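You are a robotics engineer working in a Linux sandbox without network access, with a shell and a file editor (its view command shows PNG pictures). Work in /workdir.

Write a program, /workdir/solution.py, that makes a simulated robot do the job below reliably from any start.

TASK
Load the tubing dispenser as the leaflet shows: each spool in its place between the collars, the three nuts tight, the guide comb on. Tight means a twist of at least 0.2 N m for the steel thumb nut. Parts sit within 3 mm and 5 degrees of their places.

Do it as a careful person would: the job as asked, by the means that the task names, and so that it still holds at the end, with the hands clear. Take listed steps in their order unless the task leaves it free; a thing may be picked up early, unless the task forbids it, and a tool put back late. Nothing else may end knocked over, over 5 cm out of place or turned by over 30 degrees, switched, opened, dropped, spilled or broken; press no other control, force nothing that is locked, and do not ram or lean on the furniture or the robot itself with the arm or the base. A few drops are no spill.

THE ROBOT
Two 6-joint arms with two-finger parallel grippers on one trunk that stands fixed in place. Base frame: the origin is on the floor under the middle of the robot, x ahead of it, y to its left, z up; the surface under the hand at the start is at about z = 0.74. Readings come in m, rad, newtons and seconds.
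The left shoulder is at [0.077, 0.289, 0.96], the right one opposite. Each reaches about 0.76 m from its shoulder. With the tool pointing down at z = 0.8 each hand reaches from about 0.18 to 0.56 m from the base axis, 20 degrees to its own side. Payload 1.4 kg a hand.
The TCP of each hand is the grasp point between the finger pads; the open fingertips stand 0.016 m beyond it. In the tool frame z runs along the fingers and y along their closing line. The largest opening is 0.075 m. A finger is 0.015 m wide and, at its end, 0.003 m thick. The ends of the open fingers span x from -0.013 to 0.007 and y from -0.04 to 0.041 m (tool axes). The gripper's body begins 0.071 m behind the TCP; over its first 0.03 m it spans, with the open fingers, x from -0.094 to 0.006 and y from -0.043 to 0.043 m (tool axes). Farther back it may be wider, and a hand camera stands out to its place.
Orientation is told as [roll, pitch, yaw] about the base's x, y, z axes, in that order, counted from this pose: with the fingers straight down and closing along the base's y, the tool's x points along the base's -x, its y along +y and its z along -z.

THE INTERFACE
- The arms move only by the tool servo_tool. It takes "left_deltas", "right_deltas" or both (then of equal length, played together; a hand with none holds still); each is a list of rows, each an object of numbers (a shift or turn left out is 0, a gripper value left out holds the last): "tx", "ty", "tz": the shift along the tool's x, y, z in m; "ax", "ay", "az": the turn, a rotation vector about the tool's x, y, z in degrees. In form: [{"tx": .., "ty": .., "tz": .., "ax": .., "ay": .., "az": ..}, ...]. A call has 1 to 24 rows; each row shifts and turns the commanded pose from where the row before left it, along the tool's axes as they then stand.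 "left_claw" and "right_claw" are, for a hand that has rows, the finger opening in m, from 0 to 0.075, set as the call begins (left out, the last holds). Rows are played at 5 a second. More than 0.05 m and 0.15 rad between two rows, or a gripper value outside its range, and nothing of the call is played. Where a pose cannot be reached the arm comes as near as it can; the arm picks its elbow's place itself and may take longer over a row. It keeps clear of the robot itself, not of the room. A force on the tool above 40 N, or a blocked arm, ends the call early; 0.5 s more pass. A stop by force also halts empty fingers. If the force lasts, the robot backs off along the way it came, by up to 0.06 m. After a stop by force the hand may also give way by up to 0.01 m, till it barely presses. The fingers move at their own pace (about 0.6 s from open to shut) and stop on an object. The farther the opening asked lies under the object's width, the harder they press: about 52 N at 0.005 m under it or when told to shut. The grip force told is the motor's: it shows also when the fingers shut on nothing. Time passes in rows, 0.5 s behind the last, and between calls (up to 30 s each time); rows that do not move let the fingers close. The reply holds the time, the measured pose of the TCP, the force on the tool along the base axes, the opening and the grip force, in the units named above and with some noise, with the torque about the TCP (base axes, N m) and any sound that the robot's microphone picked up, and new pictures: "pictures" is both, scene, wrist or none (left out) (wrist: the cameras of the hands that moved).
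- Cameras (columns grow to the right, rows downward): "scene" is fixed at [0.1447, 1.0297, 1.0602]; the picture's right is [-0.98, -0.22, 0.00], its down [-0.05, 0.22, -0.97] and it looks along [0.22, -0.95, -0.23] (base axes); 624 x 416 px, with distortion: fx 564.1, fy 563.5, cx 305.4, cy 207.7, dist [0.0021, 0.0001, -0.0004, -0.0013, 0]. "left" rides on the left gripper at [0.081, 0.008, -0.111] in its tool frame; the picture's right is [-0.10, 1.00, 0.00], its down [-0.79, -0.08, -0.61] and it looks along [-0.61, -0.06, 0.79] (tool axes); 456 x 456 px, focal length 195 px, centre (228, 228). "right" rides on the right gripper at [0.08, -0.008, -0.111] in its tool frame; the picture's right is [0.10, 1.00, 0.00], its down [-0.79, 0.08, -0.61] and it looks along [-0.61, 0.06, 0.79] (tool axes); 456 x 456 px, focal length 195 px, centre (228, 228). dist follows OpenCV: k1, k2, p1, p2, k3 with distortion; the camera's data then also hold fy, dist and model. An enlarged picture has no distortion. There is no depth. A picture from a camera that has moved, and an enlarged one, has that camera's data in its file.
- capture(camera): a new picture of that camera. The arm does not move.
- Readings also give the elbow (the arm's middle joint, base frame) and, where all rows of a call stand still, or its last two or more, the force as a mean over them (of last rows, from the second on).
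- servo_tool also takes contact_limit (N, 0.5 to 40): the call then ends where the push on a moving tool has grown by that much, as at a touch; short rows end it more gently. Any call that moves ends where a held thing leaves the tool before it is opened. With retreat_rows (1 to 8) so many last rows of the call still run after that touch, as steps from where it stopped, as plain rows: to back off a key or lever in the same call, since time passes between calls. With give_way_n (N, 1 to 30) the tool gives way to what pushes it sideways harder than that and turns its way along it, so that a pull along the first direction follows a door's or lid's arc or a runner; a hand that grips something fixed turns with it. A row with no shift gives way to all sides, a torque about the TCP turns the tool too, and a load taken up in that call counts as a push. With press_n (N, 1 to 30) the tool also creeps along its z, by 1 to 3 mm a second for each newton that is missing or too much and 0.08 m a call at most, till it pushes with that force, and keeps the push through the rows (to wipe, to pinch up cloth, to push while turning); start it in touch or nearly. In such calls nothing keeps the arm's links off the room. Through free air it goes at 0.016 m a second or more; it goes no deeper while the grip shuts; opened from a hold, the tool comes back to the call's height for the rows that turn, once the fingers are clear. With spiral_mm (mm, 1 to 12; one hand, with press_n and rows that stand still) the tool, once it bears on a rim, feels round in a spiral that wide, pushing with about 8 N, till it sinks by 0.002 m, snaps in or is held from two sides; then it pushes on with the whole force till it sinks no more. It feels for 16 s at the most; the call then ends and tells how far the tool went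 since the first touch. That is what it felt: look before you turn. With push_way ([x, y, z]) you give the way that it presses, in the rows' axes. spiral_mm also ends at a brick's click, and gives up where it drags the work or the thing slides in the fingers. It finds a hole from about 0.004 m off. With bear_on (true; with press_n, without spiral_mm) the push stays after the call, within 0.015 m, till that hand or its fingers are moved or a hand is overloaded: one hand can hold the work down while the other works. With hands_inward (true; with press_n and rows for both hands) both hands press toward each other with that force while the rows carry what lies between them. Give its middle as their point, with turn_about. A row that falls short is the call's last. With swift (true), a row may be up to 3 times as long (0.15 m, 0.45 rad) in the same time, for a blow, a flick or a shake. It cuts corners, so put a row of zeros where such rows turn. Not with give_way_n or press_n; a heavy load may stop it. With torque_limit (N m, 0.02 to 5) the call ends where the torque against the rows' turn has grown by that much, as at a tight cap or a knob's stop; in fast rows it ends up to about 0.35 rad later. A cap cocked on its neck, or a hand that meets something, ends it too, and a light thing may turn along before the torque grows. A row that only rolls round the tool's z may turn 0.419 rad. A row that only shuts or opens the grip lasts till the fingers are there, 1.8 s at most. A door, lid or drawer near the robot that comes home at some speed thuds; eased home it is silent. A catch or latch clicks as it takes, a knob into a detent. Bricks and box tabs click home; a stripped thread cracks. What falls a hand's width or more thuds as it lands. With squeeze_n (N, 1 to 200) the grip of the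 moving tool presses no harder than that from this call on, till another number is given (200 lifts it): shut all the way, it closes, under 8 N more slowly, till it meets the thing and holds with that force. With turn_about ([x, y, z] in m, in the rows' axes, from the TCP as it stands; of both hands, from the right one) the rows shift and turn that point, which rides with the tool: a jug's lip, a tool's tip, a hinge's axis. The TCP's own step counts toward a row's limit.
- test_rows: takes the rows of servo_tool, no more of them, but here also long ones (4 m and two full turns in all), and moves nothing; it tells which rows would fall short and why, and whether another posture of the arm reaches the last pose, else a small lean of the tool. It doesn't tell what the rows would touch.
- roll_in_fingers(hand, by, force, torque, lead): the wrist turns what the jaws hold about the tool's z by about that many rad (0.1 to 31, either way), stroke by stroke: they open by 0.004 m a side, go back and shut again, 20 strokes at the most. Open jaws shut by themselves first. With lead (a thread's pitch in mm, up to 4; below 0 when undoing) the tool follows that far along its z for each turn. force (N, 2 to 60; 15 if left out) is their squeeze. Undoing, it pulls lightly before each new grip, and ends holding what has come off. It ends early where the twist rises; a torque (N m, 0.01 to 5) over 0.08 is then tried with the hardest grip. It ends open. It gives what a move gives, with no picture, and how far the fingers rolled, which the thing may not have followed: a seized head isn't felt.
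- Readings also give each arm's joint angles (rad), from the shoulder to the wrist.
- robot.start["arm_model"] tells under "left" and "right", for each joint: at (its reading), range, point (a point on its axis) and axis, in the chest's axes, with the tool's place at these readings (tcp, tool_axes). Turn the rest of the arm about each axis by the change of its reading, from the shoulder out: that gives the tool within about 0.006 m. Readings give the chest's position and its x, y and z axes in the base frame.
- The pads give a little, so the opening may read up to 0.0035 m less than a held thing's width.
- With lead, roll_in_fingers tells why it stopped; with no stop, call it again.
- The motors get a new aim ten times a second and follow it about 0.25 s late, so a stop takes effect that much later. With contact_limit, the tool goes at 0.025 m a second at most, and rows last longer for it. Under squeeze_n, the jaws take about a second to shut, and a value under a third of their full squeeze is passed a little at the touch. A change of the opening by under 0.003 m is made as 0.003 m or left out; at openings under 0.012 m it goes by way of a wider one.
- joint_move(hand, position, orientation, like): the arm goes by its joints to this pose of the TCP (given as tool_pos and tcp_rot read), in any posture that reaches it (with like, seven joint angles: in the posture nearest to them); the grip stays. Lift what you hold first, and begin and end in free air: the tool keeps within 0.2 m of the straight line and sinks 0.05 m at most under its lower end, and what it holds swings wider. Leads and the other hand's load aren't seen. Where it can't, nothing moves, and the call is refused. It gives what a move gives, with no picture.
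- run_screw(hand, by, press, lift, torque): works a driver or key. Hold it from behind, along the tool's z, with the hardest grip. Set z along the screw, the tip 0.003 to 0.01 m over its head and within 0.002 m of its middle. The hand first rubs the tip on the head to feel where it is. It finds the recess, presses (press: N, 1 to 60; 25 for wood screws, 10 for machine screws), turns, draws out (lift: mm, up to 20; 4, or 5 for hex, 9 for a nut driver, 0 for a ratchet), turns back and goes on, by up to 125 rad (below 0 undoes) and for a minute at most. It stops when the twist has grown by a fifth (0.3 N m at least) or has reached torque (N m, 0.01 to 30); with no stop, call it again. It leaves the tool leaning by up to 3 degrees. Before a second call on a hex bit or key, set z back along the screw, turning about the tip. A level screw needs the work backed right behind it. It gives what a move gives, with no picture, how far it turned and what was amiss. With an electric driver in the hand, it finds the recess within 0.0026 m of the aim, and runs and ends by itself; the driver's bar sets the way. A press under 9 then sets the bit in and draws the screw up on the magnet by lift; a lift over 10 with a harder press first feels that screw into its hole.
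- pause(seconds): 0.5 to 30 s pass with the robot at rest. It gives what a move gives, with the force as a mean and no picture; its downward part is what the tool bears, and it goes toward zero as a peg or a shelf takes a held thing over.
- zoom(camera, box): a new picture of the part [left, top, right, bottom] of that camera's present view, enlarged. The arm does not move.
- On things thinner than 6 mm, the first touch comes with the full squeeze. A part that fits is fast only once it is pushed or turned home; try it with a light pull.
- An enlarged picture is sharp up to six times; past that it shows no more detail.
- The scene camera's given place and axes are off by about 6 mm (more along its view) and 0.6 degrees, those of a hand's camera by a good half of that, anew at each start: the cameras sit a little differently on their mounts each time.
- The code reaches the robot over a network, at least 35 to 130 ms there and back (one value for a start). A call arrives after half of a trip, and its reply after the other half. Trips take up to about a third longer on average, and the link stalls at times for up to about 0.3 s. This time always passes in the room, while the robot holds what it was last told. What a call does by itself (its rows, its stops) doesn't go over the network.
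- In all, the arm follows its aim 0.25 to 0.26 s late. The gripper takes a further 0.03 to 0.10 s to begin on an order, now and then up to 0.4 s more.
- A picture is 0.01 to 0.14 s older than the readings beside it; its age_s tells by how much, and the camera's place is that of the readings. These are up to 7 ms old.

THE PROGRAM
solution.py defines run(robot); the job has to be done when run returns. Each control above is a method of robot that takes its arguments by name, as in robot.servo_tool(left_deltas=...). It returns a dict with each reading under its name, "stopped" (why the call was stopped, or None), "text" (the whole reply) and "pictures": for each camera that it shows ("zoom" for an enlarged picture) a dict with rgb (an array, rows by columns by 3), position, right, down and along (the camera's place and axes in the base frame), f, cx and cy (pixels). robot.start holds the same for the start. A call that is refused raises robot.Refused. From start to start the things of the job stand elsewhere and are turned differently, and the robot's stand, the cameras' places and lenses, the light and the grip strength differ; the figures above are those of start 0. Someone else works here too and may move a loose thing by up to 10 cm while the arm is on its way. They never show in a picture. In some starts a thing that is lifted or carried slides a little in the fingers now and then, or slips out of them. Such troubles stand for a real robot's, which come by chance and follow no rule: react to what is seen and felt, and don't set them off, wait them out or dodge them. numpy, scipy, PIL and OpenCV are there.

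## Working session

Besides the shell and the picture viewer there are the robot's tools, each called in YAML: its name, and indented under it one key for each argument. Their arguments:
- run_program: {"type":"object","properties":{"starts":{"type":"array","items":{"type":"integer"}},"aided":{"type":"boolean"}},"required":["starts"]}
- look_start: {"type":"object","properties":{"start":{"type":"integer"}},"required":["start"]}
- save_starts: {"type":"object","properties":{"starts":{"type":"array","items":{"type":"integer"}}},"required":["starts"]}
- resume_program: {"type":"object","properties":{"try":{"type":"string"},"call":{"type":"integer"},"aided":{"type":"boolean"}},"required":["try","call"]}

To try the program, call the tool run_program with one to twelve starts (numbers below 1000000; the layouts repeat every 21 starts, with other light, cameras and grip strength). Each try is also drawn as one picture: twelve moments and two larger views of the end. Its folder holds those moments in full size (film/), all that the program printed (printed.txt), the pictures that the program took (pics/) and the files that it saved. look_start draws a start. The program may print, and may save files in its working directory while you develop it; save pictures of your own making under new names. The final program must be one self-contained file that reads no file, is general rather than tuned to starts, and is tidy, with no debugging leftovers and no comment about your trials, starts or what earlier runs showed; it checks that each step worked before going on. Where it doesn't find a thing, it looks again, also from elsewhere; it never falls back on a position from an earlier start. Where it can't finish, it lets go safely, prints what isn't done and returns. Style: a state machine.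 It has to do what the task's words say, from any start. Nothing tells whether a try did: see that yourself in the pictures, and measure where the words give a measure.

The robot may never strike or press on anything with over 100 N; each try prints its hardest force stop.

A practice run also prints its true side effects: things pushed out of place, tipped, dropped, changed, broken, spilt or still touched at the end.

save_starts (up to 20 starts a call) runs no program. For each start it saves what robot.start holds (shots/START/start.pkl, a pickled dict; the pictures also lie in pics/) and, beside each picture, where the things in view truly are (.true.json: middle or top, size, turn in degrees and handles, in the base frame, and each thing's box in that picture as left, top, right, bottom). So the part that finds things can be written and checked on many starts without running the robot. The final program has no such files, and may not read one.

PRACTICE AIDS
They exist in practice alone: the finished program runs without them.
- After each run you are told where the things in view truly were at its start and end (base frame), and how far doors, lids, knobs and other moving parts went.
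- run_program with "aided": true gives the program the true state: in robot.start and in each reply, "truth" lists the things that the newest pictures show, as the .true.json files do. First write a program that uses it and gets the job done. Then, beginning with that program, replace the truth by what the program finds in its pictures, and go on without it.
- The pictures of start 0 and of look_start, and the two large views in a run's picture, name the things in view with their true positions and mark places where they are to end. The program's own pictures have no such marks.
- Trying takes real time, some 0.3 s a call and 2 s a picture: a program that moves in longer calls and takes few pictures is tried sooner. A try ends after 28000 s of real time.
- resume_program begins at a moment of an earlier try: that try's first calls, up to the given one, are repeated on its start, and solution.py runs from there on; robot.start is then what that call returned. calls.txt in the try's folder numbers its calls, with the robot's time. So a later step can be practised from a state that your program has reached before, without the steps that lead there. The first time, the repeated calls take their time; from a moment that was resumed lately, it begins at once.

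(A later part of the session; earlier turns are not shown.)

```bash
cd /workdir; ls; wc -l src/*.py; cat dev/build.sh; cat src/h_job.py
```

```text
__pycache__
dev
pics
runs
shots
solution.py
src
start0
tmp
   180 src/a_geometry.py
   200 src/b_shapes.py
   159 src/c_belief.py
   213 src/d_vision.py
   215 src/d_vision2.py
   195 src/e_motion.py
   254 src/f_bench.py
   257 src/g_plan.py
   488 src/h_job.py
  2161 total
#!/bin/bash
# build.sh [extra files appended after src]
cd /workdir; cat src/*.py "$@" > solution.py; python3 -m py_compile solution.py && wc -l solution.py
# ---------------------------------------------------------------- the state machine

IN_HAND = np.array([0.7 * MM, 0.3 * MM, 0.7 * MM, 0.5 * DEG, 1.5 * DEG, 0.7 * DEG])
SLID = np.array([1 * MM, 0.1 * MM, 1 * MM, 0.2 * DEG, 2 * DEG, 0.2 * DEG])
SEATED = np.array([0.4 * MM, 0.4 * MM, 0.7 * MM, 0.3 * DEG, 0.3 * DEG, 0.3 * DEG])
NUDGED = np.array([1 * MM, 1 * MM, 0, 0, 0, 0.4 * DEG])
RINGS = {kind for kind, _, _ in LAYERS}
HOLES = {"bar": (RODS[0], RODS[-1]), "comb": PIN_YS}
PITCH, ENOUGH_TWIST, AIMED_TWIST = 1.25 * MM, 0.32, 0.4
MOST_TROUBLES = 12


class Job:
    """Each state is a method that gives the next state."""

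    def __init__(self, robot):
        self.robot, self.bench = robot, Bench(robot)
        self.planner = Planner(self.bench)
        self.placed, self.tight, self.plan = [], [], None
        self.troubles, self.tries, self.twist = 0, 0, 0.0
        self.state = self.survey

    def run(self):
        while self.state is not None:
            self.state = self.step()

    def step(self):
        try:
            return self.state()
        except (Trouble, self.robot.Refused) as trouble:
            print(f"Step {len(self.placed) + 1}: {trouble}.")
            self.troubles += 1
            return self.recover if self.troubles <= MOST_TROUBLES else self.give_up

    def seat(self, part=None):
        """The place of a part: that of the next step, unless the part is on already."""
        return self.bench.base.world() @ frame(STEPS[self.placed.index(part) if part in self.placed else len(self.placed)][2])

    def candidates(self):
        """The parts at hand for the leaflet's next step; for want of the right spool, those of unknown colour."""
        kind, colour, _ = STEPS[len(self.placed)]
        loose = [part for part in self.bench.known() if part.kind == kind and part not in self.placed]
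        return [part for part in loose if part.colour == colour] or [part for part in loose if part.colour is None]

    def names(self):
        """What the parts are called that are still to go on."""
        return [" ".join(filter(None, (colour, kind))) for kind, colour, _ in STEPS[len(self.placed):]]

    def slack_nuts(self):
        return [part for part in self.placed if part.kind == "nut" and part not in self.tight]

    def survey(self):
        """Both arms look over the table, and learn their errors by it."""
        for arm, number in itertools.product(self.bench.arms, FIRST_ROUND):
            if self.bench.go_to(arm, self.bench.lookout(arm, number)):
                self.bench.discover(arm.look())
        return self.search

    def search(self):
        """Looks for what is missing: round the place where the last part was, then from the lookouts.
        What is not found as a standing thing is next sought as a fallen one, and the other way round."""
        bench, outlooks, sightings = self.bench, [], collections.defaultdict(list)
        if self.plan is not None and bench.missing():
            place = np.array([*self.plan.part.place()[:2], TABLE])
            outlooks = [(self.plan.arm, hand) for hand in bench.outlooks(self.plan.arm, place)]
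        outlooks += [(arm, bench.lookout(arm, number)) for numbers in (SECOND_ROUND, FIRST_ROUND)
                     for arm in bench.arms for number in numbers]
        for arm, hand in outlooks:
            if bench.missing() and bench.go_to(arm, hand):
                view = arm.look()
                bench.discover(view)
                for part in bench.missing():
                    if part.fallen:
                        bench.seek_fallen(view, part, sightings[part])
        for part in bench.missing():
            part.fallen = part.shape.round and not part.fallen
            bench.misleading.clear()
        if not bench.base.known:
            raise Trouble("the base is not to be found")
        return self.carry if self.plan and self.plan.arm.load() else self.choose

    def recover(self):
        """Frees the hand after a trouble, and decides how to go on."""
        if self.plan is None:
            self.forget(self.candidates())
            return self.search
        arm, part = self.plan.arm, self.plan.part
        self.planner.failed.append(self.plan)
        offset = part.place() - self.seat(part)[:3, 3]
        at_seat = arm.load() and self.bench.base.known and length(offset[:2]) < 0.012
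        if arm.load() and self.holds():
            if at_seat and offset[2] < self.planner.entry(self.seat()) - self.gate_depth():
                return self.release
            arm.move(lifted(arm.hand(), 0.015))
            near_source = gap(part.world(), self.plan.source.pose)[0] < 0.07
            return self.put_back if near_source or self.troubles > 1 else self.search
        if at_seat:
            return self.release
        if part.known and part not in self.placed:
            part.fallen = part.shape.round and (part.fallen or part.holder is not None)
            part.settle(part.world())
            self.forget([part])
        arm.grip(self.plan.grasp.opening, squeeze_n=200)
        if self.bench.clearance(arm, arm.hand(), arm.opening) < 0.012 or arm.hand()[2, 3] < TABLE + 0.04:
            arm.move(lifted(arm.hand(), 0.03))
        return self.search

    def forget(self, parts):
        """Has these parts sought anew. After more than one trouble, other places than the first one's come first."""
        if self.troubles > 1 and parts:
            self.bench.misleading.append((parts[0].kind, parts[0].world()))
        for part in parts:
            part.known = False

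    def holds(self):
        """Whether the fingers stand at the part's width."""
        return -5 * MM < self.plan.arm.opening - self.plan.grasp.width < 2 * MM

    def choose(self):
        if len(self.placed) == len(STEPS):
            return self.finish
        if len(self.placed) == len(STEPS) - 1 and self.slack_nuts():
            return self.reach_nut
        if not self.candidates() and self.plan and self.plan.released and self.plan.part not in self.placed:
            self.assume_seated()
            return self.check
        if not self.candidates():
            for part in self.bench.parts:
                part.colour = None
            raise Trouble(f"no {self.names()[0]} is to be found")
        if any(part.fallen for part in self.candidates()):
            return self.choose_righting
        goals = self.planner.stations(self.candidates()[0], self.seat())
        self.plan = self.planner.direct(self.candidates(), goals)
        if goals and (self.plan is None or self.plan.merit < FAIR_MERIT):
            part = self.plan.part if self.plan else self.candidates()[0]
            self.bench.map_table(part)
            self.plan = best([self.plan, self.planner.relay(part, goals)])
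            if self.plan is None and part.kind == "bar":
                self.plan = self.planner.tow(part)
        if self.plan is None:
            raise Trouble(f"the {self.names()[0]} or its place is out of reach")
        return self.approach

    def choose_righting(self):
        """A fallen part is first set upright, and away from a tray's rim, which the fingers would grip with it."""
        part = next(part for part in self.candidates() if part.fallen)
        upright = lean_of(part.world()) < UPRIGHT
        moved = self.plan is not None and self.plan.part is part and self.plan.aim == "right"
        self.plan = None
        if not (upright and moved):
            self.bench.map_table(part)
            if not upright or self.bench.at_rim(part.place() + circle(part.shape.reach + 0.012, 0)[:, :3]):
                self.plan = self.planner.righting(part)
        if self.plan is None and upright:
            part.fallen = False
            return self.choose
        if self.plan is None:
            raise Trouble(f"the fallen {part.kind} is out of reach")
        self.troubles += 1
        return self.approach if self.troubles <= MOST_TROUBLES else self.give_up

    def approach(self):
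        """Brings the fingers to the part, with a look from high and one from low above it.
        Where the robot's platform hides it from there, it is measured from an outlook."""
        bench, arm, part, grasp = self.bench, self.plan.arm, self.plan.part, self.plan.grasp
        part.pose = spun(part.pose, yaw_of(self.plan.source.pose) - yaw_of(part.world()))
        high, in_sight = min(part.shape.height + 0.012, 0.045), arm.sees(part.world() @ grasp.hand, part.skin())
        arm.grip(grasp.opening)
        if not any(bench.go_to(arm, hand) for hand in
                   ([lifted(part.world() @ grasp.hand, high)] if in_sight else bench.outlooks(arm, part.place()))):
            raise Trouble(f"there is no clear way to the {part.kind}")
        part.doubt(RESTING * (1, 1, 0, 0, 0, 0.5 * (not part.shape.round)))
        part.colour = None
        least = GOOD_SCORE if self.plan.aim == "right" else CLEAR_SCORE
        if not bench.confirm(arm, part, around=0.06, least=least):
            raise Trouble(f"the {part.kind} is not where it was")
        if part not in self.candidates():
            return self.choose
        if not in_sight:
            bench.travel(arm, lifted(part.world() @ grasp.hand, high))
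            bench.observe(arm.look())
        arm.move(lifted(part.world() @ grasp.hand, 0.014), shift=0.012)
        if in_sight and not bench.confirm(arm, part, around=0.015, least=least):
            raise Trouble(f"the {part.kind} is not under the fingers")
        if part.colour != STEPS[len(self.placed)][1]:
            raise Trouble("the spool's colour is not to be made out")
        arm.land(part.world() @ grasp.hand, [GRIP_POINT], 2.2 * MM if grasp.width else 1.2 * MM)
        return self.tow if self.plan.aim == "tow" else self.pick

    def tow(self):
        """Draws the bar nearer by the corner of the shut fingers, which sits in a hole of it."""
        arm, bar, plan = self.plan.arm, self.plan.part, self.plan
        corner = transform(plan.grasp.hand, FINGER_CORNER)
        shift = transform(plan.goal.pose, corner) - transform(bar.world(), corner)
        pressed = lifted(arm.hand(), -0.014)
        arm.sink(0.014)
        REC.note("   hooked", (transform(inverse(bar.world()) @ arm.hand(), FINGER_CORNER) - corner) / MM)
        arm.follow([shifted(pressed, part * shift) for part in paces(pressed, shifted(pressed, shift), 0.005)])
        REC.note("   towed", (transform(inverse(plan.goal.pose) @ arm.hand(), FINGER_CORNER) - corner) / MM)
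        bar.settle(plan.goal.pose, RESTING * (2, 2, 1, 1, 1, 3))
        arm.move(lifted(arm.hand(), HOVER), shift=0.012)
        if not self.bench.confirm(arm, bar, around=0.04):
            raise Trouble("the bar is not where it was drawn to")
        self.troubles += 1
        return self.choose if self.troubles <= MOST_TROUBLES else self.give_up

    def pick(self):
        arm, part, grasp = self.plan.arm, self.plan.part, self.plan.grasp
        arm.grip(0)
        if not self.holds():
            raise Trouble(f"the fingers did not get the {part.kind}")
        hand = arm.hand()
        aside = (hand[:3, 3] - transform(part.world(), grasp.hand[:3, 3])) @ hand[:3, 1]
        off_platform = np.array([1.5 * max(PLATFORM_FRONT * MM + 0.01 - part.skin()[:, 0].min(), 0), 0, 0])
        self.plan.source.pose = shifted(part.world(), off_platform)
        part.settle(shifted(part.world(), aside * hand[:3, 1]), IN_HAND, arm)
        arm.move(shifted(hand, HOVER * UP + off_platform), shift=0.012)
        if self.plan.aim != "right" and arm.sees(arm.hand(), part.skin()):
            self.find_in_hand()
        if gap(self.held().hand, grasp.hand)[0] > 0.012:
            raise Trouble(f"the {part.kind} has slid too far in the fingers")
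        return self.carry

    def find_in_hand(self, also=()):
        """Measures how the part sits in the fingers, in which it may have slid."""
        arm, part = self.plan.arm, self.plan.part
        before = part.pose
        part.doubt(SLID)
        if self.holds() and self.bench.confirm(arm, part, 0.014, also, SURE_SCORE):
            REC.note("   slid", 1, np.array(gap(before, part.pose)) / (MM, DEG))
            return
        part.doubt(3 * SLID)
        pads, closing = transform(arm.hand(), GRIP_POINT), arm.hand()[:3, 1]
        guesses = ([lifted(part.world(), -slide * MM) for slide in range(5, 30, 5)]
                   + [shifted(part.world(), slide * MM * np.cross(closing, UP)) for slide in (-5, 5)]
                   + [turned(part.world(), closing * angle * DEG, pads) for angle in (-36, -24, -12, 12, 24, 36)])
        if not (self.holds() and self.bench.confirm(arm, part, 0.035, also, guesses=guesses)):
            raise Trouble(f"the {part.kind} is not in the hand as it was")
        REC.note("   slid", 5, np.array(gap(before, part.pose)) / (MM, DEG))

    def hand_for(self, pose):
        """The hand's pose that gives the part in it this pose."""
        return pose @ inverse(self.plan.part.world()) @ self.plan.arm.hand()

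    def goal(self, height=0.0):
        """The pose that the part is to have at this height over its seat."""
        return lifted(self.seat(self.plan.part) @ self.plan.goal.turn, height)

    def holes(self, pose):
        return transform(pose, [(0, y * MM, 0) for y in HOLES.get(self.plan.part.kind, [0])])

    def height(self):
        """How far the highest hole of the part is over its seat."""
        return self.holes(self.plan.part.world())[:, 2].max() - self.goal()[2, 3]

    def set_aside(self):
        arm, spot = self.plan.arm, self.plan.goal.pose
        self.bench.travel(arm, self.hand_for(lifted(spot, HOVER)))
        self.bench.observe(arm.look())
        if self.plan.aim != "right":
            self.find_in_hand()
        return self.set_down(self.hand_for(spot), spot)

    def put_back(self):
        """Takes the part back to where it came from, for a new grasp."""
        source, arm = self.plan.source, self.plan.arm
        hand = source.pose @ source.grasp.hand
        hand = lifted(hand, max(source.pose[2, 3] - transform(hand @ inverse(arm.hand()), self.plan.part.skin())[:, 2].min(), 0))
        self.bench.park(self.bench.other(arm))
        self.bench.travel(arm, lifted(hand, HOVER))
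        return self.set_down(hand, source.pose)

    def set_down(self, hand, spot):
        arm, part = self.plan.arm, self.plan.part
        arm.move(lifted(hand, -2 * MM), shift=0.008)
        arm.grip(self.plan.grasp.opening)
        part.settle(standing(*part.place()[:2], spot[2, 3], yaw_of(part.world())))
        arm.move(lifted(arm.hand(), part.shape.height + 0.015), shift=0.015)
        if self.plan.aim == "right":
            part.known, part.fallen = False, True
            return self.search
        if not self.bench.confirm(arm, part, around=0.03):
            raise Trouble(f"the {part.kind} does not stand where it was set down")
        return self.choose

    def held(self):
        """The grasp as it has turned out."""
        return Grasp(inverse(self.plan.part.world()) @ self.plan.arm.hand(), self.plan.grasp.width)

    def off_plan(self):
        """Whether the part has slid, or the base has moved, too far for the plan to hold."""
        return any(distance > 7 * MM or angle > 7 * DEG for distance, angle
                   in (gap(self.held().hand, self.plan.grasp.hand), gap(self.seat(), self.plan.goal.place)))

    def carry(self):
        plan = self.plan
        if plan.aim != "seat":
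            return self.set_aside
        if self.off_plan():
            goal = self.planner.station(plan.arm, plan.part, self.seat(), self.held())
            REC.note("   replanned", goal and goal.merit)
            if goal is None:
                raise Trouble(f"the {plan.part.kind} can't be seated as it is held")
            plan.goal, plan.grasp = goal, goal.grasp
        self.bench.park(self.bench.other(plan.arm))
        self.bench.travel(plan.arm, self.hand_for(self.goal(self.planner.rise(self.seat()))))
        self.find_base()
        self.tries = 0
        return self.insert

    def find_base(self):
        """Measures where the base stands, which any touch may have shifted."""
        base = self.bench.base
        base.doubt(NUDGED)
        base.known = self.bench.confirm(self.plan.arm, base, least=GOOD_SCORE)
        if not base.known:
            raise Trouble("the base is not where it was")
        return True

    def again(self, state, most, complaint):
        """Gives this state for one more try, unless there have been too many."""
        self.tries += 1
        if self.tries > most:
            raise Trouble(complaint)
        return state

    def gate_depth(self):
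        """How far under the tips of the rods or pins the part begins to be a close fit."""
        return (ROD_TOP - ROD_SHOULDER) * MM * (self.plan.part.kind in RINGS)

    def insert(self):
        """Lines the part's holes up just over the gate, the level of the close fit, and lowers it through.
        After a try in vain, it is measured and lined up once more from right over the gate."""
        arm, part = self.plan.arm, self.plan.part
        gate = self.planner.entry(self.seat()) - self.gate_depth()
        behind = -0.4 * MM * arm_plane(arm.bearing(part.place()))[0]
        if self.tries:
            arm.doubt()
        for _ in range(2 if self.tries else 1):
            self.find_in_hand(self.holes(self.goal(gate - 0.02)))
            if self.off_plan():
                return self.carry
            arm.land(self.hand_for(shifted(self.goal(gate + 4 * MM), behind)),
                     transform(inverse(arm.hand()), self.holes(part.world())), 1.3 * MM if part.kind in RINGS else 0.8 * MM)
        if part.kind == "nut":
            return self.start_nut
        arm.sink(self.height() - gate + 0.011)
        REC.note("   sunk", (self.height() - gate) / MM, (self.holes(self.goal()) - self.holes(part.world()))[:, :2].ravel() / MM, arm.reply[arm.name + "_force"])
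        if self.height() > gate - 5 * MM:
            arm.move(self.hand_for(self.goal(gate + 0.016)), shift=0.01)
            return self.again(self.insert, 5, f"the {part.kind} does not go on")
        arm.move(self.hand_for(self.goal(self.plan.goal.short)), shift=0.012)
        REC.note("   low", self.plan.goal.short / MM, self.height() / MM, arm.reply[arm.name + "_force"])
        return self.release

    def swing(self, first, last, height, hold, **options):
        """Takes the hand round the rod from one clockwise angle to another; hold is its pose in the nut's frame."""
        angles = np.linspace(first, last, int(abs(last - first) / 0.13) + 2)[1:]
        self.plan.arm.follow([spun(self.goal(height), -angle) @ hold for angle in angles], **options)

    def start_nut(self):
        """Gives the nut its first turn on the thread, and tries it with two light pulls."""
        arm, part, gate = self.plan.arm, self.plan.part, self.planner.entry(self.seat())
        hold, sweep = inverse(part.world()) @ arm.hand(), self.plan.goal.sweep
        arm.sink(self.height() - gate + 5 * MM)
        REC.note("   sunk", (self.height() - gate) / MM, (self.holes(self.goal()) - self.holes(part.world()))[:, :2].ravel() / MM, arm.reply[arm.name + "_force"])
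        self.swing(0, sweep, gate - 3 * MM, hold)
        before = self.height()
        for _ in range(2):
            arm.move(lifted(arm.hand(), 9 * MM), shift=0.005)
            REC.note("   pulled", (before - gate) / MM, (self.height() - before) / MM, arm.reply[arm.name + "_force"])
            if self.height() - before > 4.5 * MM:
                self.swing(sweep, 0, gate + 0.016, hold)
                return self.again(self.insert, 7, "the nut does not take the thread")
        arm.move(lifted(arm.hand(), before - self.height()))
        self.swing(sweep, sweep / 2, before, hold, wait=3, opening=self.plan.grasp.opening)
        return self.release

    def release(self):
        arm, part = self.plan.arm, self.plan.part
        rise = self.planner.rise(self.seat()) - self.height()
        arm.grip(self.plan.grasp.opening)
        self.plan.released = True
        self.assume_seated()
        arm.move(lifted(arm.hand(), max(rise, 0)), shift=0.02)
        return self.check

    def assume_seated(self):
        part, seat = self.plan.part, self.seat()
        part.settle(lifted(seat, self.planner.entry(seat) * (part.kind == "nut")), SEATED, self.bench.base)

    def check(self):
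        """Looks whether the part is in its place; if it doesn't seem so, also from elsewhere."""
        bench, arm, part = self.bench, self.plan.arm, self.plan.part
        if not (bench.confirm(arm, part, around=0.03)
                or any(bench.go_to(arm, hand) and self.find_base() and bench.confirm(arm, part, around=0.03)
                       for hand in bench.outlooks(arm, part.place()))):
            raise Trouble(f"the {part.kind} is not in its place")
        self.placed.append(part)
        self.troubles, self.planner.failed = 0, []
        return self.choose

    def reach_nut(self):
        """Brings the hand that can turn it best over the next slack nut."""
        nut = self.slack_nuts()[0]
        station = best(self.planner.stations(nut, self.seat(nut)))
        if station is None:
            raise Trouble("no hand can turn the nut")
        self.plan, self.tries, self.twist = Plan(nut, station, station), 0, 0.0
        self.bench.park(self.bench.other(station.arm))
        station.arm.grip(station.grasp.opening)
        self.bench.travel(station.arm, spun(self.goal(HOVER), -station.sweep / 2) @ station.grasp.hand)
        return self.gauge_nut

    def gauge_nut(self):
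        """Measures how high the nut stands. It is tight if it is down and has borne enough twist."""
        arm, nut = self.plan.arm, self.plan.part
        self.find_base()
        nut.doubt(np.array([0, 0, 1.5 * MM, 0, 0, 0]))
        if not self.bench.confirm(arm, nut, around=0.03):
            raise Trouble("the nut is not on its rod")
        REC.note("   gauge", self.height() / MM)
        if self.twist > ENOUGH_TWIST and self.height() < 2 * MM:
            self.tight.append(nut)
            self.troubles, self.planner.failed = 0, []
            return self.choose
        return self.again(self.run_down, 8, "the nut does not get tight")

    def run_down(self):
        """Spins the nut toward the bar with a grip so light that it slips when the nut gets there."""
        arm, nut, grasp, sweep = self.plan.arm, self.plan.part, self.plan.grasp, self.plan.goal.sweep
        left = max(self.height() + 1.2 * MM, 0.5 * MM)
        strokes = int(np.ceil(min(left / PITCH, 3.6) * 2 * np.pi / sweep))
        self.swing(sweep / 2, 0, HOVER, grasp.hand)
        arm.land(self.goal(self.height()) @ grasp.hand, [GRIP_POINT], 2.2 * MM)
        for stroke in range(strokes):
            if stroke:
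                self.swing(sweep, 0, self.height(), grasp.hand, wait=3, opening=grasp.width + 0.012)
            self.swing(0, sweep, self.height(), grasp.hand, wait=6, opening=0, squeeze_n=20)
            REC.note("   stroke", arm.twist(), transform(inverse(self.goal(self.height())), (arm.hand() @ inverse(grasp.hand))[:3, 3]) / MM)
            if not self.holds():
                raise Trouble("the fingers did not get the nut")
            nut.pose = lifted(nut.pose, -np.clip(self.height(), 0, PITCH * sweep / (2 * np.pi)))
            left -= PITCH * sweep / (2 * np.pi)
        self.swing(sweep, sweep / 2 - 20 * DEG, self.height(), grasp.hand, wait=3, opening=grasp.opening, squeeze_n=200)
        return self.tighten if left <= 0 else self.leave_nut

    def tighten(self):
        """Turns the nut on in small steps with the full grip, till the wrist feels the twist."""
        arm, nut, grasp = self.plan.arm, self.plan.part, self.plan.grasp
        angles = self.plan.goal.sweep / 2 + np.arange(-12, 13, 3) * DEG
        self.swing(angles[0] - 8 * DEG, angles[0], 0, grasp.hand)
        REC.note("   at", transform(inverse(self.goal()), (arm.hand() @ inverse(grasp.hand))[:3, 3]) / MM)
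        twists, self.twist = [0.0], 0.0
        arm.grip(0)
        for first, last in zip(angles, angles[1:]):
            if self.twist < AIMED_TWIST and self.holds():
                self.swing(first, last, 0, grasp.hand)
                twists.append(arm.twist())
                self.twist = np.mean(sorted(twists)[-2:])
        REC.note("   twists", twists[1:])
        arm.grip(grasp.opening)
        return self.leave_nut

    def leave_nut(self):
        self.plan.arm.move(spun(self.goal(HOVER), -self.plan.goal.sweep / 2) @ self.plan.grasp.hand, shift=0.012)
        return self.gauge_nut

    def finish(self):
        for arm in self.bench.arms:
            self.bench.park(arm)
        print("The dispenser is loaded.")

    def give_up(self):
        """Sets down what is held, takes the hands away and tells what is not done."""
        with contextlib.suppress(Trouble, self.robot.Refused):
            if self.plan and self.plan.arm.load() and self.holds():
                self.put_back()
        for arm in self.bench.arms:
            with contextlib.suppress(Trouble, self.robot.Refused):
                arm.grip(min(arm.opening + 0.02, 0.075))
                self.bench.park(arm)
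        print(f"Not done. Not in place: {', '.join(self.names()) or 'nothing'}. Nuts not tight: {len(RODS) - len(self.tight)}.")


def run(robot):
    Job(robot).run()
```

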